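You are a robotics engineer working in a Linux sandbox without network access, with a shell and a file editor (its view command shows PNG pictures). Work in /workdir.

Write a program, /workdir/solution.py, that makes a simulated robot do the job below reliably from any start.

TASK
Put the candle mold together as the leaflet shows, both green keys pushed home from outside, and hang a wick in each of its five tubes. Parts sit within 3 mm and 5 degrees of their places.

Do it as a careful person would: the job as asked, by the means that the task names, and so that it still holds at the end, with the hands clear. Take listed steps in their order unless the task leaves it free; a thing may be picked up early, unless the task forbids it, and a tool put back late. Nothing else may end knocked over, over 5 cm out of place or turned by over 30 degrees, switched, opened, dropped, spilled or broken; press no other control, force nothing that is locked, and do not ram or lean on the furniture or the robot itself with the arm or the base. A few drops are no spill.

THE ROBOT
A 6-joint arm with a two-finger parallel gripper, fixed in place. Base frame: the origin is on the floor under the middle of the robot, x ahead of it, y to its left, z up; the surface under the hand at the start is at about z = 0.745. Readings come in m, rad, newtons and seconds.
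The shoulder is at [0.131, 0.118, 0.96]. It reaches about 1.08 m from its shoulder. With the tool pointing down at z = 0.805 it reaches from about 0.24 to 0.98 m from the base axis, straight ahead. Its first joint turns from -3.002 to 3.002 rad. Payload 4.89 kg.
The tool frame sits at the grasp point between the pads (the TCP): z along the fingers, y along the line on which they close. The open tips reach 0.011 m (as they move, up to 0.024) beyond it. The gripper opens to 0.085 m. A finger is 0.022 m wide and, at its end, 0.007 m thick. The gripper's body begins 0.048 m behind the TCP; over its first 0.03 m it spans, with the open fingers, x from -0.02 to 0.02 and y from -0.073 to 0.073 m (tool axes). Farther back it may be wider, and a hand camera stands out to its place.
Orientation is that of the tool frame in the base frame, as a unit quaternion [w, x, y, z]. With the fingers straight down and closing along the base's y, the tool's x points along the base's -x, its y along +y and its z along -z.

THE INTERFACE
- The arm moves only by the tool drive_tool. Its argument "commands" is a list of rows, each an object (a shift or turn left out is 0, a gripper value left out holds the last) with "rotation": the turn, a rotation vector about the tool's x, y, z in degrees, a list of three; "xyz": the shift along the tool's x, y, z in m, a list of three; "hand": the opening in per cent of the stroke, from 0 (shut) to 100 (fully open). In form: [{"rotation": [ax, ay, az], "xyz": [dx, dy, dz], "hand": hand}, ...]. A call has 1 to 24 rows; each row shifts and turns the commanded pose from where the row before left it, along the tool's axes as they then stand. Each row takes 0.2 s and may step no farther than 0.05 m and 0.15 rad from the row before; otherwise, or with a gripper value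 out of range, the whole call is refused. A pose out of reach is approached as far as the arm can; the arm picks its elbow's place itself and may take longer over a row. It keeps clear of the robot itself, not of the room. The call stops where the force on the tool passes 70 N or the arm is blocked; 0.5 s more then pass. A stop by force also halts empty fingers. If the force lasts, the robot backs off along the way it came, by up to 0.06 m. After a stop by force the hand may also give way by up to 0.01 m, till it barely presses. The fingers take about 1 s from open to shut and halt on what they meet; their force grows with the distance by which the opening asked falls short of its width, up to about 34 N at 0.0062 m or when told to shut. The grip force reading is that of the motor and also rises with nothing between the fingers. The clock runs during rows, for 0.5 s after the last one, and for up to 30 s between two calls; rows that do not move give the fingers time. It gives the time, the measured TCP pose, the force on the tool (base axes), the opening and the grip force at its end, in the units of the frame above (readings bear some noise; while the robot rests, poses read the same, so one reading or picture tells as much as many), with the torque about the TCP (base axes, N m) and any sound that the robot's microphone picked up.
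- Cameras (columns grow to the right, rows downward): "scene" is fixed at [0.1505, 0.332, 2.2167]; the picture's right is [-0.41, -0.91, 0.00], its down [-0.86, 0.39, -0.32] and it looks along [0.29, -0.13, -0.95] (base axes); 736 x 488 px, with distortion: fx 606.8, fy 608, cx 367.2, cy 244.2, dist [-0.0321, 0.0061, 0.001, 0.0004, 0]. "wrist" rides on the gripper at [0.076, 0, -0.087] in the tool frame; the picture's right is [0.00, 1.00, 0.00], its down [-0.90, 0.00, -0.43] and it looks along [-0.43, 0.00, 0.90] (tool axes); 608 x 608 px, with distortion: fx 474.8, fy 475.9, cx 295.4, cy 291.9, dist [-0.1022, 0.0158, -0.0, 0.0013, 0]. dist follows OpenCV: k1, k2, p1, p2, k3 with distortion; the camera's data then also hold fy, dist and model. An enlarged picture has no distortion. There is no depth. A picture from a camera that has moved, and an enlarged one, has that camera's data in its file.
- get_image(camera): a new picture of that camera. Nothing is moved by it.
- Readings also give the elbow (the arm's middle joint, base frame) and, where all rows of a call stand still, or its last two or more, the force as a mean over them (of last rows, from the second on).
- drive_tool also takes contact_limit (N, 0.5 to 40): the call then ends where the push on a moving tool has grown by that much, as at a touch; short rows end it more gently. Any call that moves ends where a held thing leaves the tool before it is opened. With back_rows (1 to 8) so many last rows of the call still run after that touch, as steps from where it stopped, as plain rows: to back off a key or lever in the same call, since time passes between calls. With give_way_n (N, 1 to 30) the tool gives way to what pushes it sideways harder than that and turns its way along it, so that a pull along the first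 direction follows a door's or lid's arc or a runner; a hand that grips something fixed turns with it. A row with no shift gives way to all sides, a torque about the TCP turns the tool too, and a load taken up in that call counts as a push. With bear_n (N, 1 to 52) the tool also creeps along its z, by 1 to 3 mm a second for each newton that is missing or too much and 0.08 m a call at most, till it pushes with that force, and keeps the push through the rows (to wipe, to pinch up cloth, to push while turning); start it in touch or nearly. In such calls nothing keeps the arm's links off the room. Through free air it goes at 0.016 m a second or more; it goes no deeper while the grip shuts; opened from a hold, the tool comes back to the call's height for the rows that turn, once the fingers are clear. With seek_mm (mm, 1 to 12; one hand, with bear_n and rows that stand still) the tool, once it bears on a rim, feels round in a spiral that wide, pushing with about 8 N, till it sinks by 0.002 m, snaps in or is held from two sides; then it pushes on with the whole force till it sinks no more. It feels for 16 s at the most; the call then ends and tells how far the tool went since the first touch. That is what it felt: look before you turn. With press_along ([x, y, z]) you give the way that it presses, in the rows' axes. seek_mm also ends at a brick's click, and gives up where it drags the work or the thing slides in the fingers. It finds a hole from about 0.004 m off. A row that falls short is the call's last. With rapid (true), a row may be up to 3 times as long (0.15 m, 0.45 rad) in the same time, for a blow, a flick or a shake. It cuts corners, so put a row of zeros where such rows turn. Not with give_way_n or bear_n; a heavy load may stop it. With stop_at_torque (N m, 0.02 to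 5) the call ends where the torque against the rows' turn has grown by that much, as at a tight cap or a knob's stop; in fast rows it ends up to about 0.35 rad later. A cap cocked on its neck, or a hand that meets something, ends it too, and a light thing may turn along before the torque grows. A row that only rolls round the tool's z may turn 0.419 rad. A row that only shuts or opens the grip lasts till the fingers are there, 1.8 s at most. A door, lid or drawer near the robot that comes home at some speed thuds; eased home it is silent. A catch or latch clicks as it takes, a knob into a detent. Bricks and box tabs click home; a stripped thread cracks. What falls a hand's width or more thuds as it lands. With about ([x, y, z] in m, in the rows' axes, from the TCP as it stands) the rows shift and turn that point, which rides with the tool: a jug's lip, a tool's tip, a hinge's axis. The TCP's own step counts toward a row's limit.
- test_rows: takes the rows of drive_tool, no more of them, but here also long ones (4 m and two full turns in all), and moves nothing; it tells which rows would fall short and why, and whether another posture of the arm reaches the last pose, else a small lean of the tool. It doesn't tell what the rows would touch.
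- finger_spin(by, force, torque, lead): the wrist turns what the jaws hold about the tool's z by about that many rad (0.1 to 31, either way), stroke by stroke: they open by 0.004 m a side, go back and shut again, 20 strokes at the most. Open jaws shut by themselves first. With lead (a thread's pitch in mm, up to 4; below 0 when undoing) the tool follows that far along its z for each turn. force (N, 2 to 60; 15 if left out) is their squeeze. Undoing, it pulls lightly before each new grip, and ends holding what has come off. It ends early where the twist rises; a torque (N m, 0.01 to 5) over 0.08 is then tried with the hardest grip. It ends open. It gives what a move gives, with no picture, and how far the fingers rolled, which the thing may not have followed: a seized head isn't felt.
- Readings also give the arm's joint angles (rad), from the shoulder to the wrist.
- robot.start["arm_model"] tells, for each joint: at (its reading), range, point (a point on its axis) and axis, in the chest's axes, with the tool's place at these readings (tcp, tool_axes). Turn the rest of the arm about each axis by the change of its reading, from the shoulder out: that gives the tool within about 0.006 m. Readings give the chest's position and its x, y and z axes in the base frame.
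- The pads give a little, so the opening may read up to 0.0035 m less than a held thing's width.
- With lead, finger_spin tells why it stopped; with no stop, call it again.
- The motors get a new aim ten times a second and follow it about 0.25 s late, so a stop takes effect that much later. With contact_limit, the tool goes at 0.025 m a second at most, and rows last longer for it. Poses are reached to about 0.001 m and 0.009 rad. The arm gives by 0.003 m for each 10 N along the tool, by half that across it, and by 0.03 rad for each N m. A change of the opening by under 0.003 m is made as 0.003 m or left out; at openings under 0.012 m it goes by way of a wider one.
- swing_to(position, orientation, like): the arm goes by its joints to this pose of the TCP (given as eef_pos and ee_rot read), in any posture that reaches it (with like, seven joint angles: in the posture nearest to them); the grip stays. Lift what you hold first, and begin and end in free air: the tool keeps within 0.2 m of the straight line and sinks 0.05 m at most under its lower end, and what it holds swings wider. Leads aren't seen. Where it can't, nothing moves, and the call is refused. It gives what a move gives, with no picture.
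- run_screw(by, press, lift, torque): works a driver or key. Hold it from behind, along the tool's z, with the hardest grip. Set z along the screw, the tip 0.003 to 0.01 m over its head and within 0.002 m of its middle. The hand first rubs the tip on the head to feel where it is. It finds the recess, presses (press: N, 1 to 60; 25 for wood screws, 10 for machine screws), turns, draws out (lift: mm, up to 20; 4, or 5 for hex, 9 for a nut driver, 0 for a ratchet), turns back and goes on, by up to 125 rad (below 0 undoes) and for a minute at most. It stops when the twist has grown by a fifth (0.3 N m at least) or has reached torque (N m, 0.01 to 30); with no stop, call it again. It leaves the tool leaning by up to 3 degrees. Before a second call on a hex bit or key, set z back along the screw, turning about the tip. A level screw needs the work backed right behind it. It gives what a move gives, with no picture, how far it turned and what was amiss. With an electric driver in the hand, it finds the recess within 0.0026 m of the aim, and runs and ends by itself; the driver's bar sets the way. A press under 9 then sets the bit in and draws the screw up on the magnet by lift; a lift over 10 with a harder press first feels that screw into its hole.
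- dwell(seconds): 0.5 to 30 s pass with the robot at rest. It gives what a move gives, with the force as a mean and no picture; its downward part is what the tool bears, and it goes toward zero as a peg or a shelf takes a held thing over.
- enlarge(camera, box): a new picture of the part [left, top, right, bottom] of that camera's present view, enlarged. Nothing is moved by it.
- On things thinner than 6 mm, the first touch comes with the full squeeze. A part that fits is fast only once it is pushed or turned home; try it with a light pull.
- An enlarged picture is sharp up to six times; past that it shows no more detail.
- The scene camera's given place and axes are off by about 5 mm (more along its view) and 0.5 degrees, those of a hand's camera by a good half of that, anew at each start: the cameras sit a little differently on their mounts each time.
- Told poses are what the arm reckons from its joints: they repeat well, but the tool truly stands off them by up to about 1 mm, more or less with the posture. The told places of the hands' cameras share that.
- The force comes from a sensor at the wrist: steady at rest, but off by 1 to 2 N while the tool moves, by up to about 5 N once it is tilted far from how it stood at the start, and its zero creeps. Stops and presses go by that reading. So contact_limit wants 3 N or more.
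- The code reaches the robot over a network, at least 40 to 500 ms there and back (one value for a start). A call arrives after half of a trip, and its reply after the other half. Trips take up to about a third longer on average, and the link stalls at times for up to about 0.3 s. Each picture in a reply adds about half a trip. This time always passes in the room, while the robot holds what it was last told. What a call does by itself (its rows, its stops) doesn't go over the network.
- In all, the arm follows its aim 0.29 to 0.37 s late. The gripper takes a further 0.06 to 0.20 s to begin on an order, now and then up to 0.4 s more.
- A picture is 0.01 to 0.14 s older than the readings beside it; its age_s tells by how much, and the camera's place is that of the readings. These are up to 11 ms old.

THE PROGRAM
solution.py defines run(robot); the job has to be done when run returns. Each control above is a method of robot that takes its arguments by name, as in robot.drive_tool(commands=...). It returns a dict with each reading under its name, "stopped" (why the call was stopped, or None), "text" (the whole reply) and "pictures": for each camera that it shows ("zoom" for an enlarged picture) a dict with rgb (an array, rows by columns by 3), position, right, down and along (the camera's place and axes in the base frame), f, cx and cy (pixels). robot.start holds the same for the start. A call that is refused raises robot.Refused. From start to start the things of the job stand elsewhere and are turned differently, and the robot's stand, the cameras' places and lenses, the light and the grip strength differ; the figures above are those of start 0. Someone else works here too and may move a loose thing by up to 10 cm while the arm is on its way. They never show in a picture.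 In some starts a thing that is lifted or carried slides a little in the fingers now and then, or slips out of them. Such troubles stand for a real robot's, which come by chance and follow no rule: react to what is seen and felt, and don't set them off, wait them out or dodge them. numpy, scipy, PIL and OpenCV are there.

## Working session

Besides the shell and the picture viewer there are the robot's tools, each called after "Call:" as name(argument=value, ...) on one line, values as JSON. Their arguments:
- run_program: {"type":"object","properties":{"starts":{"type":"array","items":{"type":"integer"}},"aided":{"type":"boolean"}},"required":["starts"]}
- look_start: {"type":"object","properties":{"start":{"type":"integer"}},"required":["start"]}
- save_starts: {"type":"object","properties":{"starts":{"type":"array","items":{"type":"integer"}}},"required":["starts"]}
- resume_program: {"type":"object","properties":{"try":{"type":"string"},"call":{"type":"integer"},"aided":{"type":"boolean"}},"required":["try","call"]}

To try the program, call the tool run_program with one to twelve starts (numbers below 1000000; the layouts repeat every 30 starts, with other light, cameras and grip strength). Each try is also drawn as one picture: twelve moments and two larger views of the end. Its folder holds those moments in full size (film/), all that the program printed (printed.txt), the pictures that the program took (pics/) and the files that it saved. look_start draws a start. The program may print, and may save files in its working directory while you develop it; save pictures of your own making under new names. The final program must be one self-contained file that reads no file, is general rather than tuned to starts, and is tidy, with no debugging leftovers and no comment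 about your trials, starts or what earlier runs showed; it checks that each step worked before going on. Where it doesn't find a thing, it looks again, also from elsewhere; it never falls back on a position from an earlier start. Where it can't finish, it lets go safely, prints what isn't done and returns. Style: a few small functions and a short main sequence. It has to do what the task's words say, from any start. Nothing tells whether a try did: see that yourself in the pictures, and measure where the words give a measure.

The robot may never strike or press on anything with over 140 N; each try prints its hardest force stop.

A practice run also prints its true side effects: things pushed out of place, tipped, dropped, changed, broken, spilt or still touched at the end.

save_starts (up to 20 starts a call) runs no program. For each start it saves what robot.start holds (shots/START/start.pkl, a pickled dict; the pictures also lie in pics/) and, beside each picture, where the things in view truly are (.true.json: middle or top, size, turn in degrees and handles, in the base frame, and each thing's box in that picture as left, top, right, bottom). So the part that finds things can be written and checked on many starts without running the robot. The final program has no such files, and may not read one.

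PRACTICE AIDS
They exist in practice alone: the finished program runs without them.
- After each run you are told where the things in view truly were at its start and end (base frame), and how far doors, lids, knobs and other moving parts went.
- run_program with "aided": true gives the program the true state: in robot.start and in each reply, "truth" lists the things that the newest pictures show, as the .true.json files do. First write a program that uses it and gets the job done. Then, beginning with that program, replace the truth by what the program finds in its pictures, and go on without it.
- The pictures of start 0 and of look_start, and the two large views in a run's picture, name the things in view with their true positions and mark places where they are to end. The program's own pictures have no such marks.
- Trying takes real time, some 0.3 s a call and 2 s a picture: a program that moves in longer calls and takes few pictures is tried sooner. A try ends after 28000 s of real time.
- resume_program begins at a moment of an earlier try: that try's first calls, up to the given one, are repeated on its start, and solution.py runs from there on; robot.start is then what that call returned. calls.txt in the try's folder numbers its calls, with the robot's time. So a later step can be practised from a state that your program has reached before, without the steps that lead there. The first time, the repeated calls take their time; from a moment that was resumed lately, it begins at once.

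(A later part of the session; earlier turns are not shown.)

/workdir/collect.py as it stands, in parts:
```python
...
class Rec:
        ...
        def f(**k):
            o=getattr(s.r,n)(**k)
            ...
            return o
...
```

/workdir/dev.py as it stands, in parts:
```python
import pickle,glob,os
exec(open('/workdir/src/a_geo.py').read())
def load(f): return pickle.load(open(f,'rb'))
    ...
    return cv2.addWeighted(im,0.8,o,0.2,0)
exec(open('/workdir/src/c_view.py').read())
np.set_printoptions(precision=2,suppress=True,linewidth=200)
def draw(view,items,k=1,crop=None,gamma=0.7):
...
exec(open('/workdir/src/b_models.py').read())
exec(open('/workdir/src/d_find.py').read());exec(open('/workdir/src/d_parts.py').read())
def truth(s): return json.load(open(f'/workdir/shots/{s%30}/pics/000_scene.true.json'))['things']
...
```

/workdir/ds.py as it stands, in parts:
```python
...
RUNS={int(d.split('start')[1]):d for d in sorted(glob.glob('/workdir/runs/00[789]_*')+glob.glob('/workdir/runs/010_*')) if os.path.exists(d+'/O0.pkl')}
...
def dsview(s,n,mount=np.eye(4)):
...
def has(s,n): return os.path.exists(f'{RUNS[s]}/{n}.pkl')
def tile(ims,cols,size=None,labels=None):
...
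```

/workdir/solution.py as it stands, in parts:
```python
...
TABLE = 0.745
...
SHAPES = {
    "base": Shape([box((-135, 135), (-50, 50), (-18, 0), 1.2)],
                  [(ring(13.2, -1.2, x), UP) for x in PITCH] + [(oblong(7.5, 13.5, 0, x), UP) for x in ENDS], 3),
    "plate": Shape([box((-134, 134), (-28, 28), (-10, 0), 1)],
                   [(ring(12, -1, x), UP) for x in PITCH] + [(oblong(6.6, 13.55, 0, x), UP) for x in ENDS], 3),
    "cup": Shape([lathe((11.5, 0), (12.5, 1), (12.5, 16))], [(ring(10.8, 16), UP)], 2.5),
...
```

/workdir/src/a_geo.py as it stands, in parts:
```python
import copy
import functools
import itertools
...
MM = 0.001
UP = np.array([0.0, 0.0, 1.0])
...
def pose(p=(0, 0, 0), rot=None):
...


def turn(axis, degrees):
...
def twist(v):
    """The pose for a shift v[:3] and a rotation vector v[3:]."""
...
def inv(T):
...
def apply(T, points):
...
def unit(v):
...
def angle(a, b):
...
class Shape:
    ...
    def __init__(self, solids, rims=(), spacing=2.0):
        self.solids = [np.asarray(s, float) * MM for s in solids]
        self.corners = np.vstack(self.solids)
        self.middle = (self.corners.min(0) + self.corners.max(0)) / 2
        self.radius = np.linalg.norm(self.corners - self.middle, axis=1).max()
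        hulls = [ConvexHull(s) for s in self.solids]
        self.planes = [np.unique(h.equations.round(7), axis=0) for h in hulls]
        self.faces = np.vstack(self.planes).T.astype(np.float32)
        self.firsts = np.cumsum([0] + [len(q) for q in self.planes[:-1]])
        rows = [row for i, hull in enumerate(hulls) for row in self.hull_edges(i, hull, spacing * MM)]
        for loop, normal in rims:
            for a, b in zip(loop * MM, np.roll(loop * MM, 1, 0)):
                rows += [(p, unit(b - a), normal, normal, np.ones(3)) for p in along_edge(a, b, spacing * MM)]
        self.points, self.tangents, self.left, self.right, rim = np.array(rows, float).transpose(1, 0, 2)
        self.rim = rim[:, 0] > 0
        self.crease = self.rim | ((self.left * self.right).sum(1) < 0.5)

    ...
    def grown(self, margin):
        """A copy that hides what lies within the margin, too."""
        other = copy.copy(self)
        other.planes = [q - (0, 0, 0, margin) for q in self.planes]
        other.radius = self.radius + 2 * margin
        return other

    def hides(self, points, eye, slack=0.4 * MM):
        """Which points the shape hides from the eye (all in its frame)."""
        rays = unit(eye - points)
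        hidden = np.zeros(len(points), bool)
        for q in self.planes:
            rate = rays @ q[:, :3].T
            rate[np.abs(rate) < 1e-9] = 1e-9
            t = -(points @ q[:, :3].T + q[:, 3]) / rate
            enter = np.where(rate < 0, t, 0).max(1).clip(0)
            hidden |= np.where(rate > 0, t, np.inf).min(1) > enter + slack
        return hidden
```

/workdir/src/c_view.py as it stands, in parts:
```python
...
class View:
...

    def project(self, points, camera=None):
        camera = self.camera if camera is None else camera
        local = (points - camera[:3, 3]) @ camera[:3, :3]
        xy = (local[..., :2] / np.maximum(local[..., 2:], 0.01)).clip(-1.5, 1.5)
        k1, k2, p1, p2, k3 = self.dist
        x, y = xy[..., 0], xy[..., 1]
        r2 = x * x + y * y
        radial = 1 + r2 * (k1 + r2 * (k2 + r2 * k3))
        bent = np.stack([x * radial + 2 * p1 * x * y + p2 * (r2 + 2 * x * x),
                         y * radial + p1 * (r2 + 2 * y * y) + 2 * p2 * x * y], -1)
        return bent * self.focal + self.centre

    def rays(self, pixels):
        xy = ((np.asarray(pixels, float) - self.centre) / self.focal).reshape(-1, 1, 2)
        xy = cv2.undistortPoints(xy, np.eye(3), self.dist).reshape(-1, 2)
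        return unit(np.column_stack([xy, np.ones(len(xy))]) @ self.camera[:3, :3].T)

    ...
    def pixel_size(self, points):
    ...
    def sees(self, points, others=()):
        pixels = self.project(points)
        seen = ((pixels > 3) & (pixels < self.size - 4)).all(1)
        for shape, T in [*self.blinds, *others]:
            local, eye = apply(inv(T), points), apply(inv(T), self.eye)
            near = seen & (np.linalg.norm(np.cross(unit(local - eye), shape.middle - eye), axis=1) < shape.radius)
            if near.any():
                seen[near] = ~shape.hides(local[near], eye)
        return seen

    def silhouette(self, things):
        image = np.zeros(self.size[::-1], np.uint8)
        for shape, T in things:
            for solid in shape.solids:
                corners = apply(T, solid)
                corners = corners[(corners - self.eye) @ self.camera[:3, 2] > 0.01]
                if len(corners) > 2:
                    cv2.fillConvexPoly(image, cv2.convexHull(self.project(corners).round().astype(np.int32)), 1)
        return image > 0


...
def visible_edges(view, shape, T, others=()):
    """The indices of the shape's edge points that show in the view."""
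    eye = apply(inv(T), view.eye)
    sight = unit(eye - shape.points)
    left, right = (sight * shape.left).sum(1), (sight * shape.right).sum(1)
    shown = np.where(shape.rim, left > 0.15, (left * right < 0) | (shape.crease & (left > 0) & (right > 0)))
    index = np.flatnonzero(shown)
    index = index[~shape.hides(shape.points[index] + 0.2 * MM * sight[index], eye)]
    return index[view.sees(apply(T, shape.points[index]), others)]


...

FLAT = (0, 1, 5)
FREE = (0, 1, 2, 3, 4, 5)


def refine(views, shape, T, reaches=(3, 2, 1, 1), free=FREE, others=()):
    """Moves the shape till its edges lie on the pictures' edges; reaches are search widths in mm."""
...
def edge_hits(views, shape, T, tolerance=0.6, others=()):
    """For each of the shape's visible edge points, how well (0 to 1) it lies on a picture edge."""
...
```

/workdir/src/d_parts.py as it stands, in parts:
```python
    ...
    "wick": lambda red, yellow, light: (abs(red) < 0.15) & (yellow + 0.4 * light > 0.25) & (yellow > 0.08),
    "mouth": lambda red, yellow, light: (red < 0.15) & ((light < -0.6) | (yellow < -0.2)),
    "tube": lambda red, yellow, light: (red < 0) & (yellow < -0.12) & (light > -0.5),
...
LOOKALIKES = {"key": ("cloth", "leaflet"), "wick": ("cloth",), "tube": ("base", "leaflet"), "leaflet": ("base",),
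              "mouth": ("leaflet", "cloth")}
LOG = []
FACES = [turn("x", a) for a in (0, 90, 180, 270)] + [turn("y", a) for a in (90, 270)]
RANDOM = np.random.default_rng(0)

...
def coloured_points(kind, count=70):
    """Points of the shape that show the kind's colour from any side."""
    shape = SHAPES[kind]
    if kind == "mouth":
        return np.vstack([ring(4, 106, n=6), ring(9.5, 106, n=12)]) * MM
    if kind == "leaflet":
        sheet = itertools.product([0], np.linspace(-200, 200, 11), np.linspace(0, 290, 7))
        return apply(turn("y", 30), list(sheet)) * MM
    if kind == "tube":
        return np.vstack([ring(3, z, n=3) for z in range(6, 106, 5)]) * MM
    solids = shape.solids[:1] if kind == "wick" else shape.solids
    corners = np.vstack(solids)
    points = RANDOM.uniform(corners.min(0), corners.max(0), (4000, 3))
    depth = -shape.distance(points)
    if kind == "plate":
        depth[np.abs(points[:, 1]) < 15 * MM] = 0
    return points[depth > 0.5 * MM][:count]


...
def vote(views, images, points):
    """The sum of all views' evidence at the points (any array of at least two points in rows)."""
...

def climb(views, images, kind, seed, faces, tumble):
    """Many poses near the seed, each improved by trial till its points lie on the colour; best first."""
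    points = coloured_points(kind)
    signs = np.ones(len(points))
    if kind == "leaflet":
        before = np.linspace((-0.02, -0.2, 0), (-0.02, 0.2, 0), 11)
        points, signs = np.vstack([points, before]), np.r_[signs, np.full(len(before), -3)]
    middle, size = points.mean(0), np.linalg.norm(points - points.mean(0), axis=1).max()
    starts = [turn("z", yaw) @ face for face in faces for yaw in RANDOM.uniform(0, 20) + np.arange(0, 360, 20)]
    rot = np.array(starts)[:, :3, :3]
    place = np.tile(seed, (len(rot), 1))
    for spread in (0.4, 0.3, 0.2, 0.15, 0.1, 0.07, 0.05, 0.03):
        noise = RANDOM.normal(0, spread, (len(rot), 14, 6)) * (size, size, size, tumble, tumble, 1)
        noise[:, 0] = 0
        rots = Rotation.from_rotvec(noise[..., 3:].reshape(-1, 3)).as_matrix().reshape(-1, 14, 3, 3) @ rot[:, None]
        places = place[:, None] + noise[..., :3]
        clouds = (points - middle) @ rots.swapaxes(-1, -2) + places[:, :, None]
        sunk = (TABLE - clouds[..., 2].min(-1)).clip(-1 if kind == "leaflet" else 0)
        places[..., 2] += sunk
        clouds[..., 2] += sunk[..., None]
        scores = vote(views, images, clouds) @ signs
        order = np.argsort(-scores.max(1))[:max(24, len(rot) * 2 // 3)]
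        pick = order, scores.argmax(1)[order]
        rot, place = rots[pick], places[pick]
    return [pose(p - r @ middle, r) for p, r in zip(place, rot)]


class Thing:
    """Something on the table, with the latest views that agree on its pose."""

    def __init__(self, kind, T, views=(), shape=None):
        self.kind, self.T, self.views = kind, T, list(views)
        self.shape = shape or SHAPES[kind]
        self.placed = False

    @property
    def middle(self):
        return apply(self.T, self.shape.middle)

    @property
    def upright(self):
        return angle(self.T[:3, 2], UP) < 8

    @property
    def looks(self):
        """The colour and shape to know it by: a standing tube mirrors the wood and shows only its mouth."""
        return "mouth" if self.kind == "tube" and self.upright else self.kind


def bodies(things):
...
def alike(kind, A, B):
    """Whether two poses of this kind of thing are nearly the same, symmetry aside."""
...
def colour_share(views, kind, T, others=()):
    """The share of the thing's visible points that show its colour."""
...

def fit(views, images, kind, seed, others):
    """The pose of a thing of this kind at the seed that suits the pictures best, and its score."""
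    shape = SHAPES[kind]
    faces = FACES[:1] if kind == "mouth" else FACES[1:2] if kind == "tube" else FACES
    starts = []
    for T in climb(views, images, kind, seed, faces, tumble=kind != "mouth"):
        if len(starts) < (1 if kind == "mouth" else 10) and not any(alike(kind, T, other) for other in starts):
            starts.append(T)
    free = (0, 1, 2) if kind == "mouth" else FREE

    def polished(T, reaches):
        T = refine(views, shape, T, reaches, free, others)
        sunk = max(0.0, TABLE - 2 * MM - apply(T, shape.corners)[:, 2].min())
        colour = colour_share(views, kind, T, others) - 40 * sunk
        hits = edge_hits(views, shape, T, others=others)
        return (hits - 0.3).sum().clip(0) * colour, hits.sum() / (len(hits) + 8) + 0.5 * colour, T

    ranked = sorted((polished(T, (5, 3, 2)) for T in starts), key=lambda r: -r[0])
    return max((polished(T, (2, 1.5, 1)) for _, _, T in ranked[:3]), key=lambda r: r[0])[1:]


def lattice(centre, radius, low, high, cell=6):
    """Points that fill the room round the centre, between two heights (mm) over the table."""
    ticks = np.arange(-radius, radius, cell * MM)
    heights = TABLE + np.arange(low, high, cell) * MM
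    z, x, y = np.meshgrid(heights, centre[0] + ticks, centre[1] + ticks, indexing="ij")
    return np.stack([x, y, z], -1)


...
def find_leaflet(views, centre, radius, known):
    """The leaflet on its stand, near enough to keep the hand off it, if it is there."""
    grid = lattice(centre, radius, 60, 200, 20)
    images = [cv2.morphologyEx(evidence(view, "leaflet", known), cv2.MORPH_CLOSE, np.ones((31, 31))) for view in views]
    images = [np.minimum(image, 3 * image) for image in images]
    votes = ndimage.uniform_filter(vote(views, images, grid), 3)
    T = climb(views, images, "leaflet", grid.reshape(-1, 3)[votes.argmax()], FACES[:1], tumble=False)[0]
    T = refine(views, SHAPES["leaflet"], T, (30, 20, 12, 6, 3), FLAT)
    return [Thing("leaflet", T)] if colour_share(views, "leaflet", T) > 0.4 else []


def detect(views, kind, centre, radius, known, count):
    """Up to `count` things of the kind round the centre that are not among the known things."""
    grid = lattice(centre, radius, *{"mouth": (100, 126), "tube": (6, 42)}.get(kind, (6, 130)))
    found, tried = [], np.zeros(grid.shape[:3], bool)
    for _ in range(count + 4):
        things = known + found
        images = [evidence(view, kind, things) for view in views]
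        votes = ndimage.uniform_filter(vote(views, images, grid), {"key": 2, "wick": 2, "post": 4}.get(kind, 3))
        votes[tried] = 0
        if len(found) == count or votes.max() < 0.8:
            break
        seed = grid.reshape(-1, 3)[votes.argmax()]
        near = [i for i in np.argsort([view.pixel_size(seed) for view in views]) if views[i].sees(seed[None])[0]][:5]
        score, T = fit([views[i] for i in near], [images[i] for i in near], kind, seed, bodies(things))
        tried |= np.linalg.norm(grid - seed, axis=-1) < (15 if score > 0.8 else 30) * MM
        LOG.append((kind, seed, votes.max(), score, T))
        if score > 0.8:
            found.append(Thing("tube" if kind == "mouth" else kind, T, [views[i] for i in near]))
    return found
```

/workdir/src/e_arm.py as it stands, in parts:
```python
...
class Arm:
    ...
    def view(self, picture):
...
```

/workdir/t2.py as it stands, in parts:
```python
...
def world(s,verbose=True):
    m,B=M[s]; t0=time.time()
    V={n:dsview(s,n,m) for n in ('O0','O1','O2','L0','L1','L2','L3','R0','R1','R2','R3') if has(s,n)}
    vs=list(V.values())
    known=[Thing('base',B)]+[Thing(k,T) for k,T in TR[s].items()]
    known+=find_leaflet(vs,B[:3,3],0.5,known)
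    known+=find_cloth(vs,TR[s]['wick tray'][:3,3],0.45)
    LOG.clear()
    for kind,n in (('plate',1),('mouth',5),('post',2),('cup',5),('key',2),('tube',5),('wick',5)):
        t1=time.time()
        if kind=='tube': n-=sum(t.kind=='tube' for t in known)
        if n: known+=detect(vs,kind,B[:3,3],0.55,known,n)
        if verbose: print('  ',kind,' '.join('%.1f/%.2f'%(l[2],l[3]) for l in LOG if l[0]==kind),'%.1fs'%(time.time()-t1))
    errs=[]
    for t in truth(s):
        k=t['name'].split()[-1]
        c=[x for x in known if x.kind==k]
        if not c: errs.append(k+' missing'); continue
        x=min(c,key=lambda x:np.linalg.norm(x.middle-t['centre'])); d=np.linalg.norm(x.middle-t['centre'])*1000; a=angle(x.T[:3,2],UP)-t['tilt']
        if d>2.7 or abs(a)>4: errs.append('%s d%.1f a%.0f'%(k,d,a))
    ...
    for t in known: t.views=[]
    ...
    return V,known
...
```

View /workdir/v/w2.png

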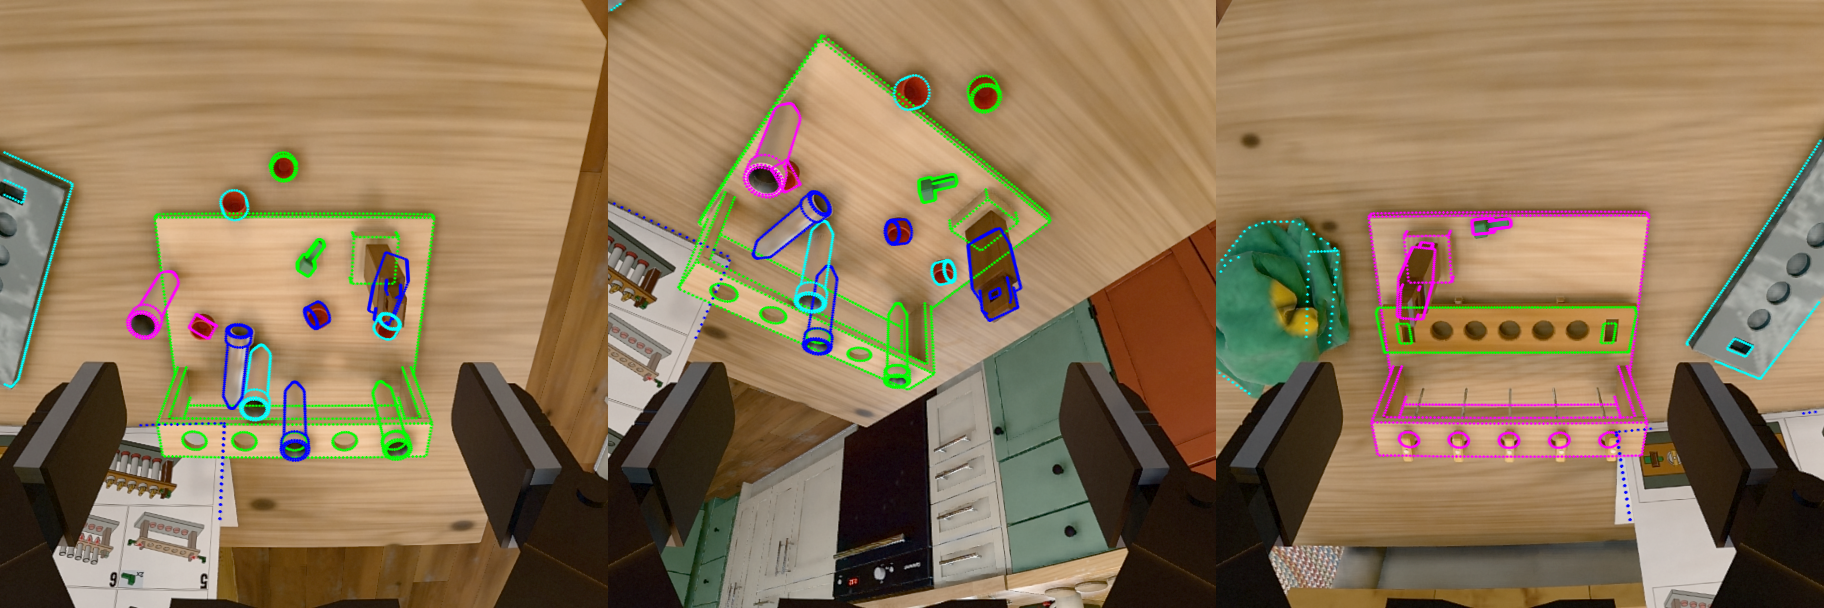

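```bash
cd /workdir && python3 - <<'EOF'
s=open('/workdir/src/c_view.py').read()
a=s.index('    def project'); b=s.index('    def rays')
s=s[:a]+'''    def project(self, points, camera=None):
        camera = (self.camera if camera is None else camera).astype(points.dtype)
        x, y, z = camera[:3, :3].T @ points.reshape(-1, 3).T - (camera[:3, 3] @ camera[:3, :3])[:, None]
        z = np.maximum(z, np.maximum(np.abs(x), np.abs(y)) / 1.5 + 1e-6)
        x, y = x / z, y / z
        k1, k2, p1, p2, k3 = self.dist.tolist()
        r2 = x * x + y * y
        radial = 1 + r2 * (k1 + r2 * (k2 + r2 * k3)) + 2 * p1 * y + 2 * p2 * x
        (fx, fy), (cx, cy) = self.focal.tolist(), self.centre.tolist()
        pixels = np.stack([(x * radial + p2 * r2) * fx + cx, (y * radial + p1 * r2) * fy + cy], -1)
        return pixels.reshape(*points.shape[:-1], 2)

'''+s[b:]
a=s.index('        for shape, T in [*self.blinds, *others]:'); b=s.index('    def silhouette')
s=s[:a]+'''        for shape, T in [*self.blinds, *others]:
            if seen.any():
                seen[seen] = ~shape.hides((points[seen] - T[:3, 3]) @ T[:3, :3], (self.eye - T[:3, 3]) @ T[:3, :3])
        return seen

'''+s[b:]
s=s.replace('''    index = index[~shape.hides(shape.points[index] + 0.2 * MM * sight[index], eye)]
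''','''    lifted = shape.points + MM * np.where(shape.rim[:, None], 1.5 * shape.left, 0.2 * sight)
    index = index[~shape.hides(lifted[index], eye)]
''')
open('/workdir/src/c_view.py','w').write(s)
s=open('/workdir/src/a_geo.py').read()
a=s.index('        rays = unit(eye - points)')
s=s[:a]+'''        rays = unit(eye - points)
        hidden = np.zeros(len(points), bool)
        offsets = self.balls[:, :3] - eye
        near = (offsets ** 2).sum(1)[:, None] - (offsets @ rays.T) ** 2 < self.balls[:, 3:] ** 2
        for i in np.flatnonzero(near.any(1)):
            q = self.planes[i]
            rate = rays[near[i]] @ q[:, :3].T
            rate[np.abs(rate) < 1e-9] = 1e-9
            t = -(points[near[i]] @ q[:, :3].T + q[:, 3]) / rate
            enter = np.where(rate < 0, t, 0).max(1).clip(0)
            hidden[near[i]] |= np.where(rate > 0, t, np.inf).min(1) > enter + slack
        return hidden
'''
s=s.replace('''        hulls = [ConvexHull(s) for s in self.solids]
''','''        self.balls = np.array([[*s.mean(0), np.linalg.norm(s - s.mean(0), axis=1).max()] for s in self.solids])
        hulls = [ConvexHull(s) for s in self.solids]
''').replace("        other.radius = self.radius + 2 * margin\n","        other.balls = self.balls + (0, 0, 0, 2 * margin)\n")
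open('/workdir/src/a_geo.py','w').write(s)

s=open('/workdir/src/d_parts.py').read()
s=s.replace('''FACES = [turn("x", a) for a in (0, 90, 180, 270)] + [turn("y", a) for a in (90, 270)]
''','''# The ways in which each kind may rest: turns about its x axis, and about its y axis.
RESTS = {"cup": ((0, 40, 90, 180), ()), "key": ((0, 45, 90, 180, 270, 315), (25, -25, -90)), "post": ((0, 90, 180), (90,)),
         "wick": ((0, 95), (100,)), "tube": ((90,), ())}
''')
s=s.replace('''    solids = shape.solids[:1] if kind == "wick" else shape.solids
''','''    solids = {"wick": shape.solids[:1], "post": shape.solids[::2]}.get(kind, shape.solids)
''')
a=s.index('def climb'); b=s.index('class Thing')
s=s[:a]+'''def climb(views, images, kind, seed, rest=np.eye(4), tumble=0.0):
    """Poses near the seed, each improved by trial till its points lie on the colour; the best first."""
    points = coloured_points(kind)
    weights = np.full(len(points), 1 / len(points) / len(views))
    if kind == "leaflet":
        before = np.linspace((-0.02, -0.2, 0), (-0.02, 0.2, 0), 11)
        points, weights = np.vstack([points, before]), np.r_[weights, -3 * weights[:len(before)]]
    middle, size = points.mean(0), np.linalg.norm(points - points.mean(0), axis=1).max()
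    rot = np.array([turn("z", yaw) @ rest for yaw in RANDOM.uniform(0, 30) + np.arange(0, 360, 30)])[:, :3, :3]
    place = np.tile(seed, (len(rot), 1))
    for spread in (0.4, 0.3, 0.2, 0.15, 0.1, 0.1, 0.07, 0.05, 0.03, 0.03):
        noise = RANDOM.normal(0, spread, (len(rot), 16, 6)) * (size, size, size, tumble, tumble, 0.7)
        noise[:, 0] = 0
        rots = Rotation.from_rotvec(noise[..., 3:].reshape(-1, 3)).as_matrix().reshape(-1, 16, 3, 3) @ rot[:, None]
        places = place[:, None] + noise[..., :3]
        clouds = (points - middle) @ rots.swapaxes(-1, -2) + places[:, :, None]
        sunk = (TABLE - clouds[..., 2].min(-1)).clip(-1 if kind == "leaflet" else 0)
        places[..., 2] += sunk
        clouds[..., 2] += sunk[..., None]
        leaning = np.linalg.norm(rots[..., 2, :] - rest[2, :3], axis=-1)
        scores = vote(views, images, clouds) @ weights - 0.3 * leaning
        order = np.argsort(-scores.max(1))
        pick = order, scores.argmax(1)[order]
        rot, place = rots[pick], places[pick]
    return [(score, pose(p - r @ middle, r)) for score, p, r in zip(scores[pick], place, rot)]


'''+s[b:]
a=s.index('    faces = FACES[:1]'); b=s.index('    free = (0, 1, 2)')
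s=s[:a]+'''    rests = [turn(axis, a) for axis, angles in zip("xy", RESTS.get(kind, ((0,), ()))) for a in angles]
    tumble = 0.0 if kind in ("mouth", "cup") else 0.6
    trials = sorted((c for rest in rests for c in climb(views, images, kind, seed, rest, tumble)), key=lambda c: -c[0])
    starts = []
    for score, T in trials:
        if score > trials[0][0] - 0.2 and len(starts) < 16 and not any(alike(kind, T, other) for other in starts):
            starts.append(T)
'''+s[b:]
s=s.replace('''FACES[:1], tumble=False)[0]''',''')[0][1]''').replace('votes.argmax()], )','votes.argmax()])')
s=s.replace('''    ranked = sorted((polished(T, (5, 3, 2)) for T in starts), key=lambda r: -r[0])
    return max((polished(T, (2, 1.5, 1)) for _, _, T in ranked[:3]), key=lambda r: r[0])[1:]''','''    reach = 8 if shape.radius > 50 * MM and kind != "wick" else 4
    ranked = sorted((polished(T, (reach, 0.7 * reach, 0.5 * reach)) for T in starts), key=lambda r: -r[0])
    return max((polished(T, (3, 2, 1.5, 1)) for _, _, T in ranked[:4]), key=lambda r: r[0])[1:]''')
s=s.replace('''    found, tried = [], np.zeros(grid.shape[:3], bool)
''','''    pixels = [view.project(grid.reshape(-1, grid.shape[2], 3)) for view in views]
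    found, tried = [], np.zeros(grid.shape[:3], bool)
''').replace('''        votes = ndimage.uniform_filter(vote(views, images, grid), {"key": 2, "wick": 2, "post": 4}.get(kind, 3))
''','''        votes = sum(map(sample, images, pixels)).reshape(tried.shape)
        votes = ndimage.uniform_filter(votes, {"key": 2, "wick": 2, "post": 4}.get(kind, 3))
''').replace("    return np.stack([x, y, z], -1)","    return np.stack([x, y, z], -1).astype(np.float32)").replace("seed = grid.reshape(-1, 3)[votes.argmax()]","seed = grid.reshape(-1, 3)[votes.argmax()].astype(float)")
open('/workdir/src/d_parts.py','w').write(s)
s=open('/workdir/t2.py').read()
s=s.replace("if n: known+=detect(vs,kind,B[:3,3],0.55,known,n)","""zones={'plate':'R','wick':'R','post':'LR','key':'LR'}.get(kind,'L')
        for z in zones:
            if n: known+=detect([v for k,v in V.items() if k[0]==z],kind,apply(TR[s][{'L':'tube tray','R':'wick tray'}[z]],(-.14,0,0)),0.27,known,n//len(zones))""")
open('/workdir/t2.py','w').write(s)
EOF
export OMP_NUM_THREADS=1 OPENBLAS_NUM_THREADS=1; python3 t2.py 2
```

```text
   plate 4.0/0.95 0.7s
   mouth 3.0/0.76 2.8/1.05 2.7/1.00 2.6/1.03 2.3/1.18 2.0/0.77 2.0/0.72 2.0/0.85 1.7s
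   post 2.7/1.26 3.6/1.23 2.5s
   cup 4.0/1.25 4.0/1.18 3.8/1.24 3.4/1.23 3.0/1.23 4.8s
   key 3.8/1.38 3.7/1.25 1.8s
   tube  0.0s
   wick 3.7/1.17 2.4/1.13 2.3/1.21 2.0/1.13 1.1/1.16 5.5s
2 ['leaflet', 'cloth'] ['cup d2.8 a3', 'tube d54.5 a-89'] tilts [('plate', 1), ('post', 0), ('post', 0), ('key', 1), ('key', 1)] 18s
```

View /workdir/v/w2.png

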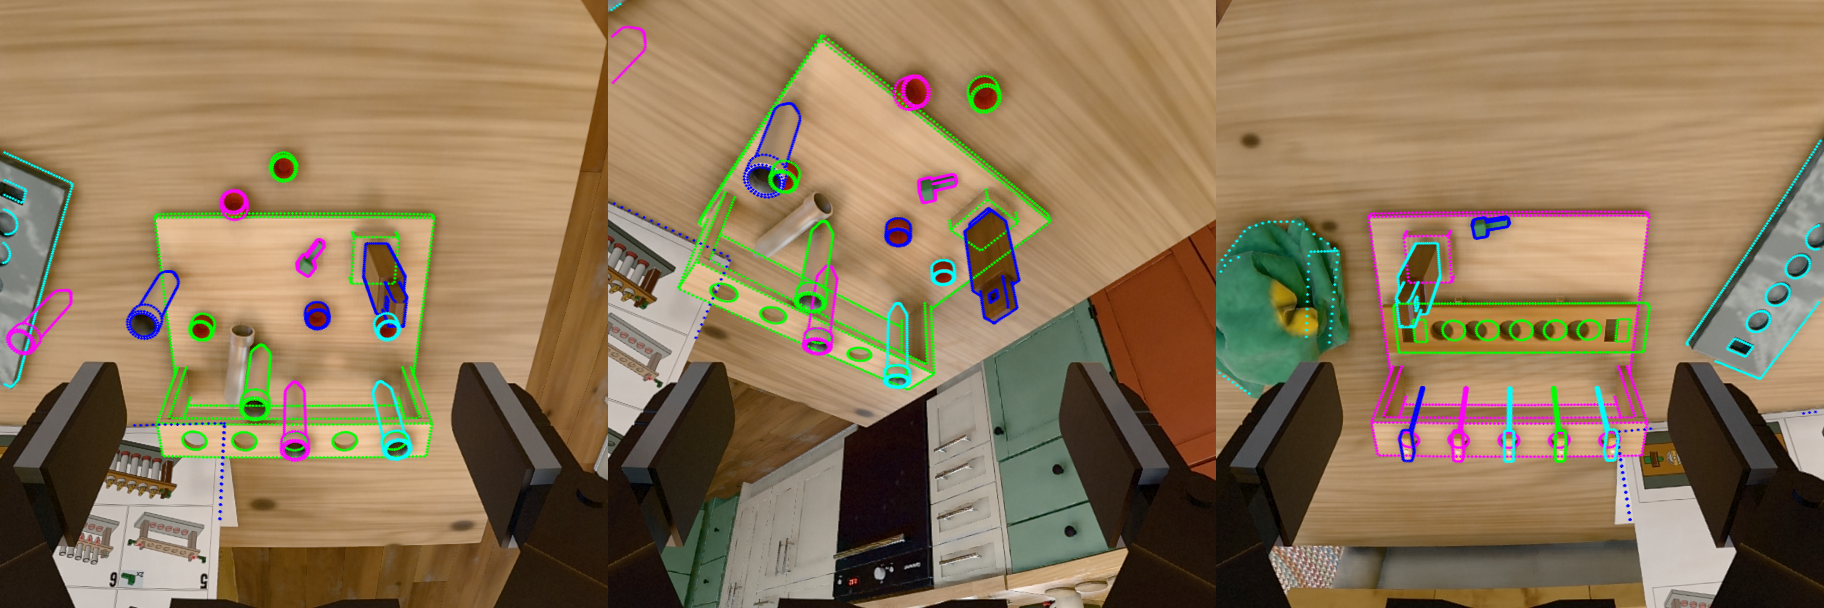

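```bash
cd /workdir && python3 - <<'EOF'
s=open('/workdir/src/d_parts.py').read()
s=s.replace('''    return max((polished(T, (3, 2, 1.5, 1)) for _, _, T in ranked[:4]), key=lambda r: r[0])[1:]''','''    starts = [T for _, _, T in ranked[:4]]
    if kind in ("plate", "post", "tube"):
        length = np.eye(3)[np.ptp(shape.corners, axis=0).argmax()]
        starts += [starts[0] @ pose(slide * MM * length) for slide in (-18, -12, -6, 6, 12, 18)]
    return max((polished(T, (4, 3, 2, 1.5, 1)) for T in starts), key=lambda r: r[0])[1:]''')
s=s.replace('"mouth": ("leaflet", "cloth")}','"mouth": ("base", "leaflet", "cloth")}')
s=s.replace("score > 0.8","score > 0.9")
open('/workdir/src/d_parts.py','w').write(s)
EOF
export OMP_NUM_THREADS=1 OPENBLAS_NUM_THREADS=1; (python3 t2.py 0 1 2 3 4 5 8 11 > v/o1.txt 2>&1 & python3 t2.py 12 13 19 20 25 27 28 > v/o2.txt 2>&1; wait); cat v/o1.txt v/o2.txt | sed 's/ [0-9.]*s$//; s/[0-9.]*\///g' | tr -d "\n'" | sed 's/   plate/\nplate/g'
```

```text
plate 1.33   mouth 1.21 1.22 1.22 0.82 0.58   post 0.70 0.69 0.74 0.69 1.16 1.28   cup 1.15 1.25 1.18 1.20 1.24   key 1.35 1.36   tube 1.06 0.68 0.94   wick 1.27 1.21 0.43 1.23 1.28 1.250 [leaflet, cloth] [cup d2.4 a5, cup d1.1 a7, tube d112.8 a0] tilts [(plate, 1), (post, 90), (post, 0), (key, 0), (key, 1)]
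plate 1.38   mouth 1.15 1.20 1.22 1.10 1.13   post 1.35 1.08   cup 1.22 1.32 1.25 1.27 1.22   key 1.25 1.35   tube    wick 1.20 1.21 1.16 1.05 1.141 [leaflet, cloth] [wick d3.3 a4, cup d1.3 a5] tilts [(plate, 0), (post, 0), (post, 89), (key, 1), (key, 90)]
plate 1.30   mouth 1.05 1.01 1.02 1.17 0.73 0.76 0.72 0.90   post 1.14 1.21   cup 1.24 1.18 1.19 1.18 1.21   key 1.38 1.24   tube    wick 1.19 1.12 1.20 1.12 1.182 [leaflet, cloth] [cup d2.8 a3, tube d54.6 a-89] tilts [(plate, 0), (post, 179), (post, 0), (key, 1), (key, 1)]
plate 1.33   mouth 1.12 1.10 1.19 1.17 0.70 0.67 1.00   post 1.27 1.28   cup 1.25 1.25 1.23 1.22 1.19   key 1.35 1.38   tube    wick 1.15 1.19 1.21 1.21 1.163 [leaflet, cloth] [cup d1.5 a5, cup d2.5 a8, cup d1.3 a6] tilts [(plate, 1), (post, 0), (post, 0), (key, 90), (key, 2)]
plate 1.29   mouth 1.12 1.15 1.17 1.19 1.09   post 1.27 1.22   cup 1.14 1.26 1.19 1.21 1.32   key 1.25 0.91   tube    wick 1.20 1.27 1.13 0.46 1.01 1.074 [leaflet, cloth] [cup d2.0 a6, tube d2.8 a0, wick d49.9 a0, cup d2.0 a6, wick d5.5 a0, cup d2.0 a4] tilts [(plate, 1), (post, 90), (post, 90), (key, 2), (key, 26)]
plate 1.00   mouth 1.31 1.25 1.20 1.08 0.97   post 1.25 1.29   cup 1.22 1.23 1.27 1.25 1.25   key 1.38 1.36   tube    wick 1.25 1.19 1.27 1.21 1.195 [leaflet, cloth] [] tilts [(plate, 10), (post, 0), (post, 0), (key, 1), (key, 1)]
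plate 1.31   mouth 1.22 1.01 0.95 1.05 0.96   post 1.14 1.15   cup 1.16 1.23 1.11 1.37 1.37   key 1.25 1.26   tube    wick 1.14 1.11 1.07 1.21 1.168 [leaflet, cloth] [cup d2.2 a4, tube d3.1 a0, cup d2.3 a7, cup d2.5 a175, cup d2.5 a13] tilts [(plate, 1), (post, 0), (post, 0), (key, 6), (key, 2)]
plate 1.01   mouth 1.16 1.19 1.13 1.07 0.59 1.07   post 0.84 0.75 0.74 1.15 1.27   cup 1.12 1.21 1.19 1.17 1.41   key 1.34 1.39   tube    wick 1.05 1.22 0.87 1.22 1.1611 [leaflet, cloth] [wick d50.8 a1, cup d1.0 a5, wick d4.3 a1, cup d1.1 a5] tilts [(plate, 1), (post, 91), (post, 0), (key, 2), (key, 1)]
plate 1.29   mouth 1.09 1.26 1.19 1.17   post 1.24 1.28   cup 1.23 1.17 1.23 1.21 1.20   key 1.34 1.32   tube 1.24   wick 1.24 1.16 1.19 0.52 1.23 1.2212 [leaflet, cloth] [cup d1.9 a6, tube d2.8 a0] tilts [(plate, 1), (post, 0), (post, 0), (key, 1), (key, 87)]
plate 1.38   mouth 1.22 1.30 1.16 1.10 0.80 0.69 0.71   post 1.28 1.24   cup 1.12 1.18 1.20 1.19 1.21   key 1.38 1.37   tube 1.06   wick 1.26 1.25 1.23 0.99 1.2213 [leaflet, cloth] [cup d1.9 a7] tilts [(plate, 1), (post, 0), (post, 90), (key, 1), (key, 2)]
plate 1.08   mouth 1.20 1.27 1.13 1.17 1.04   post 1.27 1.33   cup 1.24 1.18 1.26 1.27 1.21   key 1.31 0.95   tube    wick 1.25 1.27 1.24 1.23 1.2519 [leaflet, cloth] [cup d1.3 a4] tilts [(plate, 0), (post, 90), (post, 92), (key, 2), (key, 45)]
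plate 0.99   mouth 1.11 1.12 1.08 1.06 0.78 1.02   post 1.36 1.04   cup 1.24 1.25 1.27 1.24 1.29   key 1.41 1.36   tube    wick 1.31 1.30 0.84 1.27 1.28 0.7920 [leaflet, cloth] [wick d51.4 a0] tilts [(plate, 10), (post, 0), (post, 90), (key, 0), (key, 0)]
plate 1.34   mouth 1.31 1.16 1.21 0.72 0.84   post 1.26 1.28   cup 1.14 1.23 1.25 1.24 0.57 0.53 0.61   key 1.31 1.38   tube 1.23 1.28   wick 1.22 1.27 1.16 1.17 1.2525 [leaflet, cloth] [cup d2.0 a6, cup d1.8 a5, cup d2.2 a6, cup d79.7 a7, cup d1.4 a7] tilts [(plate, 1), (post, 0), (post, 0), (key, 3), (key, 2)]
plate 1.32   mouth 1.17 1.25 1.22 1.18 1.11   post 1.30 1.31   cup 1.20 1.17 1.20 1.38 0.54 0.53 0.74 0.54 0.57   key 1.37 1.35   tube    wick 1.19 1.27 1.06 1.29 1.1727 [leaflet, cloth] [cup d91.8 a1, wick d2.9 a3] tilts [(plate, 0), (post, 0), (post, 0), (key, 1), (key, 89)]
plate 1.30   mouth 1.13 1.09 1.12 1.17 0.63 0.82 0.58   post 1.24 1.26   cup 1.18 1.18 1.21 1.26 1.24   key 1.38 1.35   tube 1.27   wick 1.20 1.14 1.21 1.22 1.1928 [leaflet, cloth] [cup d1.3 a5, cup d1.1 a4, cup d1.0 a4] tilts [(plate, 1), (post, 0), (post, 0), (key, 0), (key, 2)]
```

```bash
cd /workdir && python3 - <<'EOF'
s=open('/workdir/src/d_parts.py').read()
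a=s.index('def fit('); b=s.index('def lattice')
s=s[:a]+'''def rests(kind):
    return [turn(axis, a) for axis, angles in zip("xy", RESTS.get(kind, ((0,), ()))) for a in angles]


def levelled(kind, T):
    """The nearest pose in which the thing rests flat on one of its faces, or None if it is far from all."""
    up = T[2, :3]
    faces = [sign * axis for axis in np.eye(3) for sign in (1, -1)]
    if kind in ("cup", "tube", "mouth"):
        faces = [UP, -UP, unit(unit(up * (1, 1, 0)) + (0.025 * UP if kind == "tube" else 0))]
    face = max(faces, key=lambda f: f @ up)
    if angle(face, up) > 16:
        return None
    spin = unit(np.cross(face, up)) * np.radians(angle(face, up))
    middle = pose(SHAPES[kind].middle)
    return T @ middle @ twist([0, 0, 0, *spin]) @ inv(middle)


Fit = collections.namedtuple("Fit", "merit score T level")


def polish(views, kind, T, reaches, others, level):
    """Refines a pose, held level or free, and rates it: merit ranks rival poses, a score over 1 is a sure find."""
    shape = SHAPES[kind]
    T = refine(views, shape, T, reaches, LEVEL if level else FREE, others)
    sunk = max(0.0, TABLE - 2 * MM - apply(T, shape.corners)[:, 2].min())
    colour = colour_share(views, kind, T, others) - 40 * sunk
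    hits = edge_hits(views, shape, T, others=others)
    merit = (hits - 0.3).sum().clip(0) * colour * (1.12 if level else 1)
    return Fit(merit, hits.sum() / (len(hits) + 8) + 0.5 * colour, T, level)


def settle(views, kind, T, others, reaches=(4, 3, 2, 1.5, 1)):
    """The better of the free and the level fit that start from this pose."""
    fits = [] if kind == "mouth" else [polish(views, kind, T, reaches, others, False)]
    flat = levelled(kind, fits[0].T if fits else T)
    if flat is not None:
        fits.append(polish(views, kind, flat, reaches, others, True))
    return max(fits, key=lambda f: f.merit)


def fit(views, images, kind, seed, others):
    """The pose of a thing of this kind at the seed that suits the pictures best."""
    shape, fits = SHAPES[kind], []
    reach = np.array([1, 0.7, 0.5]) * (8 if kind in ("plate", "post", "tube") else 4)
    for tumble in (0, 0.6, 0.6):
        trials = [trial for rest in rests(kind) for trial in climb(views, images, kind, seed, rest, tumble)]
        top, starts = max(score for score, _ in trials), []
        for score, T in sorted(trials, key=lambda trial: -trial[0]):
            if score > top - 0.25 and len(starts) < 16 and not any(alike(kind, T, other) for other in starts):
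                starts.append(T)
        rough = [polish(views, kind, T, reach, others, not tumble) for T in starts]
        starts = [f.T for f in sorted(rough, key=lambda f: -f.merit)[:4]]
        if kind in ("plate", "post", "tube"):
            length = np.eye(3)[np.ptp(shape.corners, axis=0).argmax()]
            starts += [starts[0] @ pose(slide * MM * length) for slide in (-16, -8, 8, 16)]
        if kind in ("post", "tube", "cup"):
            starts.append(starts[0] @ pose(shape.middle) @ turn("x", 180) @ pose(-shape.middle))
        fits += [settle(views, kind, T, others) for T in starts]
        best = max(fits, key=lambda f: f.merit)
        if best.score > 1.15 and best.level or best.score < 0.65 or kind == "mouth":
            break
        seed = apply(best.T, coloured_points(kind).mean(0))
    return best


'''+s[b:]
s=s.replace("votes.max() < 0.8","votes.max() < 1.1")
s=s.replace("score, T = fit(","_, score, T, _ = fit(")
s=s.replace('"tube": ((90,), ())','"tube": ((88.5,), ())')
s=s.replace('"mouth": ("base", "leaflet", "cloth")}','"mouth": ("leaflet", "cloth")}')
s=s.replace("score > 0.9","score > 0.95")
s=s.replace('''    found, tried = [], np.zeros(grid.shape[:3], bool)
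''','''    found, tried = [], np.zeros(grid.shape[:3], bool)
    for thing in known:
        if thing.kind == "base" and kind in ("mouth", "tube"):
            tried |= (np.abs(apply(inv(thing.T), grid)[..., :2]) < (0.135, 0.05)).all(-1)
''').replace("range(count + 4)","range(count + 6)")
open('/workdir/src/d_parts.py','w').write(s)
s=open('/workdir/src/c_view.py').read()
s=s.replace("FLAT = (0, 1, 5)\n","FLAT = (0, 1, 5)\nLEVEL = (0, 1, 2, 5)\n")
open('/workdir/src/c_view.py','w').write(s)
s=open('/workdir/src/a_geo.py').read()
s=s.replace("import copy\n","import collections\nimport copy\n")
open('/workdir/src/a_geo.py','w').write(s)
s=open('/workdir/t2.py').read()
s=s.replace("d>2.7","d>3.2")
open('/workdir/t2.py','w').write(s)
EOF
cat > all.sh <<'EOF'
export OMP_NUM_THREADS=1 OPENBLAS_NUM_THREADS=1; (python3 t2.py 0 1 2 3 4 5 8 11 > v/o1.txt 2>&1 & python3 t2.py 12 13 19 20 25 27 28 > v/o2.txt 2>&1; wait); cat v/o1.txt v/o2.txt | sed 's/ [0-9]*\.[0-9]s$/;/; s/[0-9.]*\///g; s/\[.leaflet., .cloth.\]//' | tr -d "\n'()," | sed 's/   plate/\nplate/g; s/  */ /g'
EOF
bash all.sh
```

```text
plate 1.33; mouth 0.73 1.23 1.21 0.77 1.20 0.71 0.74 0.68 0.61 0.61 0.58; post 0.70 0.74 0.71 0.86 0.75 1.30; cup 1.17 1.22 1.20 1.18 1.24; key 1.36 1.32; tube 1.04 0.71 0.92; wick 1.24 1.18 0.51 1.21 1.28 1.25;0 [cup d2.3 a5 cup d1.0 a7 tube d112.8 a0] tilts [plate 0 post 0 key 0 key 0] 72s
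plate 1.38; mouth 1.21 1.15 1.20 1.10 0.73 1.13; post 1.36 1.34; cup 1.24 1.33 1.24 1.24 1.22; key 1.26 1.36; tube ; wick 1.21 1.19 1.15 1.14 1.13;1 [cup d1.2 a5] tilts [plate 0 post 0 post 90 key 0 key 90] 40s
plate 1.29; mouth 0.71 1.05 0.99 1.03 1.18 0.80 0.72 0.81 0.63 0.82 0.56; post 1.26 1.25; cup 1.27 1.18 1.24 1.23 1.19; key 1.35 1.23; tube 1.19; wick 1.18 1.14 1.22 1.12;2 [wick d50.0 a0] tilts [plate 0 post 0 post 0 key 0 key 0] 33s
plate 1.32; mouth 1.11 1.10 1.18 1.17 0.80 0.68 0.80 0.70; post 1.29 1.30; cup 1.23 1.25 1.18 1.16 1.17; key 1.36 1.35; tube 0.93; wick 1.16 1.17 1.18 1.24 1.13;3 [tube d51.1 a0] tilts [plate 0 post 0 post 0 key 90 key 0] 37s
plate 1.30; mouth 1.16 1.15 1.19 1.18 1.08; post 1.27 1.24; cup 1.13 1.25 1.18 1.22 1.32; key 1.28 0.98; tube ; wick 1.22 1.25 1.13 0.51 1.05 1.13;4 [cup d2.0 a5 cup d2.0 a6 cup d2.0 a5] tilts [plate 0 post 90 post 90 key 0 key 30] 47s
plate 1.35; mouth 1.33 1.24 1.21 1.09 0.75 0.66 0.73 0.62 0.84 0.97; post 1.26 1.31; cup 1.23 1.29 1.23 1.25 1.27; key 1.36 1.36; tube ; wick 1.25 1.20 1.27 1.21 1.19;5 [] tilts [plate 0 post 0 post 0 key 0 key 0] 22s
plate 1.30; mouth 0.68 1.23 1.01 0.69 0.95 1.05 0.71 0.77 0.72 0.70 0.77; post 1.20 1.16; cup 1.10 1.24 1.13 1.35 1.08; key 1.24 1.27; tube ; wick 1.13 1.14 1.10 1.21 1.12;8 [cup d2.4 a6 tube d59.3 a0 cup d2.3 a7 cup d3.4 a0 tube d73.0 a0] tilts [plate 0 post 0 post 0 key 0 key 0] 43s
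plate 1.29; mouth 1.16 0.78 1.18 1.12 0.69 0.83 0.62 0.62 0.59 0.79 1.07; post 0.62 0.76 0.77 1.13 1.30; cup 1.13 1.19 1.18 1.15 1.41; key 1.32 1.38; tube 0.62 0.89; wick 1.14 1.22 1.07 1.23 1.18;11 [tube d49.3 a0] tilts [plate 0 post 90 post 0 key 0 key 0] 53s
plate 1.32; mouth 1.27 1.09 1.17 1.09 0.58 0.57 0.60 0.58 0.82 0.55 0.67; post 1.19 1.28; cup 1.22 1.18 1.18 1.21 1.18; key 1.35 1.36; tube 1.21; wick 1.19 1.11 1.15 0.66 1.08 1.16;12 [tube d3.4 a0 wick d12.0 a0] tilts [plate 0 post 0 post 0 key 0 key 90] 48s
plate 1.38; mouth 1.22 1.31 1.18 1.10 0.86 0.78 0.90; post 1.29 1.24; cup 1.16 1.19 1.21 1.19 1.25; key 1.38 1.35; tube 1.06; wick 1.21 1.19 1.18 1.11 1.17;13 [] tilts [plate 0 post 0 post 90 key 0 key 0] 35s
plate 1.40; mouth 1.19 1.27 1.12 0.85 1.16 0.79 0.74 0.62 0.63 0.86 0.63; post 1.23 1.32; cup 1.25 1.19 1.21 1.27 1.19; key 1.32 0.98; tube 0.90 0.92 0.88 0.91 0.91 0.93 0.87; wick 1.18 1.20 1.18 1.20 1.19;19 [tube d49.6 a0] tilts [plate 0 post 90 post 90 key 0 key 71] 44s
plate 1.38; mouth 1.12 1.12 0.80 1.08 1.07 0.74 0.62 0.63 0.80 0.75 1.01; post 1.36 1.38; cup 1.25 1.29 1.28 1.24 1.28; key 1.44 1.37; tube ; wick 1.25 1.23 1.21 1.20 1.21;20 [] tilts [plate 0 post 0 post 90 key 0 key 0] 28s
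plate 1.36;Traceback most recent call last: File "workdirt2.py" line 32 in <module> Vknown=worlds ~~~~~^^^ File "workdirt2.py" line 17 in world if n: known+=detect[v for kv in V.items if k[0]==z]kindapplyTR[s][{L:tube trayR:wick tray}[z]]-.14000.27knownnlenzones ~~~~~~^^^^^^^^^^^^^^^^^^^^^^^^^^^^^^^^^^^^^^^^^^^^^^^^^^^^^^^^^^^^^^^^^^^^^^^^^^^^^^^^^^^^^^^^^^^^^^^^^^^^^^^^^^^^^^^^^^^^^^^^^^^^^^^^^ File "<string>" line 253 in detect File "<string>" line 181 in fit File "<string>" line 69 in climbZeroDivisionError: float division by zero
```

```bash
cd /workdir && python3 - <<'EOF'
s=open('/workdir/src/d_parts.py').read()
s=s.replace('''(red < 0.15) & ((light < -0.6) | (yellow < -0.2)),''','''(red < 0.18) & (light + 0.6 * np.minimum(yellow, 0) < -0.5),''')
s=s.replace('''{"mouth": (100, 126), "tube": (6, 42)}''','''{"mouth": (102, 126, 4), "tube": (6, 42)}''')
s=s.replace('''        votes = ndimage.uniform_filter(votes, {"key": 2, "wick": 2, "post": 4}.get(kind, 3))
''','''        if kind == "mouth":
            votes = ndimage.uniform_filter(votes, (1, 5, 5)) - ndimage.uniform_filter(votes, (1, 11, 11))
        else:
            votes = ndimage.uniform_filter(votes, {"key": 2, "wick": 2, "post": 4}.get(kind, 3))
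''')
s=s.replace('''        near = [i for i in np.argsort([view.pixel_size(seed) for view in views]) if views[i].sees(seed[None])[0]][:5]
''','''        near = np.argsort([view.pixel_size(seed) + (not view.sees(seed[None])[0]) for view in views])[:5]
''')
s=s.replace('''        if thing.kind == "base" and kind in ("mouth", "tube"):''','''        if thing.kind == "base" and kind == "tube":''')
open('/workdir/src/d_parts.py','w').write(s)
EOF
cat > t3.py <<'EOF'
exec(open('/workdir/ds.py').read())
M=load('v/mounts.pkl'); TR=load('v/trays.pkl')
for s in sorted(RUNS):
    m,B=M[s]
    vs=[dsview(s,n,m) for n in ('L0','L1','L2','L3') if has(s,n)]
    known=[Thing(k,T) for k,T,c in load(f'v/world{s}.pkl') if k in ('base','leaflet','tube tray')]
    LOG.clear()
    f=detect(vs,'mouth',apply(TR[s]['tube tray'],(-.14,0,0)),0.27,known,6)
    tt=np.array([t['centre'] for t in truth(s) if 'tube' in t['name'] and t['tilt']<5])
    print(s,len(tt),' '.join('%.1f/%.2f%s'%(l[2],l[3],'*' if np.linalg.norm(tt-apply(l[4],(0,0,.053)),axis=1).min()<.004 else '') for l in LOG[:8]))
ims=[]
for s in (4,19):
    m,B=M[s]; W=[Thing(k,T) for k,T,c in load(f'v/world{s}.pkl') if k=='key']
    for n in ('R0','R1','R2','R3'):
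        v=dsview(s,n,m); u=v.project(W[1].middle).astype(int).clip(35,570)
        im=draw(v,bodies(W),3)[u[1]*3-100:u[1]*3+100,u[0]*3-100:u[0]*3+100]; ims.append(im)
cv2.imwrite('v/a.png',tile(ims,8))
EOF
python3 t3.py
```

```text
0 4 5.1/1.19* 4.6/1.19* 4.1/1.13* 2.1/0.50 1.7/0.32 1.7/1.19* 1.6/0.42 1.6/0.00
1 5 5.0/1.22* 4.9/1.20* 4.5/1.13* 4.5/1.05* 4.5/1.05* 2.6/0.53 2.4/0.46 2.2/0.47
2 4 5.2/0.99* 4.8/0.99* 4.4/0.95* 3.7/1.16* 2.2/0.42 2.1/0.66 2.0/0.54 1.9/0.47
3 5 5.1/1.08* 4.4/1.01* 4.3/1.09* 3.7/1.12* 2.2/0.48 2.0/0.35 2.0/0.45 2.0/0.92*
4 5 4.3/1.09* 4.0/1.04* 3.8/1.02* 3.7/1.08* 3.3/0.97* 2.3/0.51 2.3/0.49 2.2/0.54
5 5 5.1/1.08* 4.8/1.21* 4.8/1.16* 4.8/1.29* 2.7/0.93* 1.9/1.15* 1.9/1.21*
8 5 4.3/1.13* 4.3/0.88* 4.2/1.04* 4.0/0.96* 3.5/0.93* 2.3/0.66 2.0/0.50 1.8/0.37
11 5 4.7/1.14* 4.3/1.13* 3.8/0.98* 3.7/1.15* 2.7/0.60 2.7/0.52 2.5/0.97* 2.5/0.50
12 4 4.8/1.06* 4.5/1.22* 4.0/1.14* 3.6/1.10* 2.5/0.45 2.4/0.49 2.2/0.46 2.2/0.47
13 4 5.0/1.16* 4.6/1.27* 4.3/1.20* 4.1/1.10* 2.3/0.51 2.1/0.61 1.8/1.09* 1.8/1.14*
19 5 5.1/1.14* 4.6/1.11* 4.3/1.19* 3.8/1.10* 2.3/0.60 2.2/1.01* 2.0/1.20*
20 5 4.7/0.99* 4.4/1.03* 4.4/1.03* 3.6/1.01* 2.1/0.94* 1.9/1.02* 1.9/1.01*
25 3 4.8/1.12* 4.5/1.27* 4.4/1.10* 2.2/0.64 1.8/0.34 1.8/0.39 1.7/1.08* 1.7/1.25*
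27 5 5.0/1.24* 4.6/1.21* 4.3/1.07* 3.7/1.16* 3.5/1.04* 2.2/0.45 2.0/0.76 1.9/0.41
28 4 4.5/1.03* 4.4/1.02* 4.4/1.15* 4.1/1.01* 2.2/0.45 2.2/0.41 2.0/0.48 2.0/0.42
```

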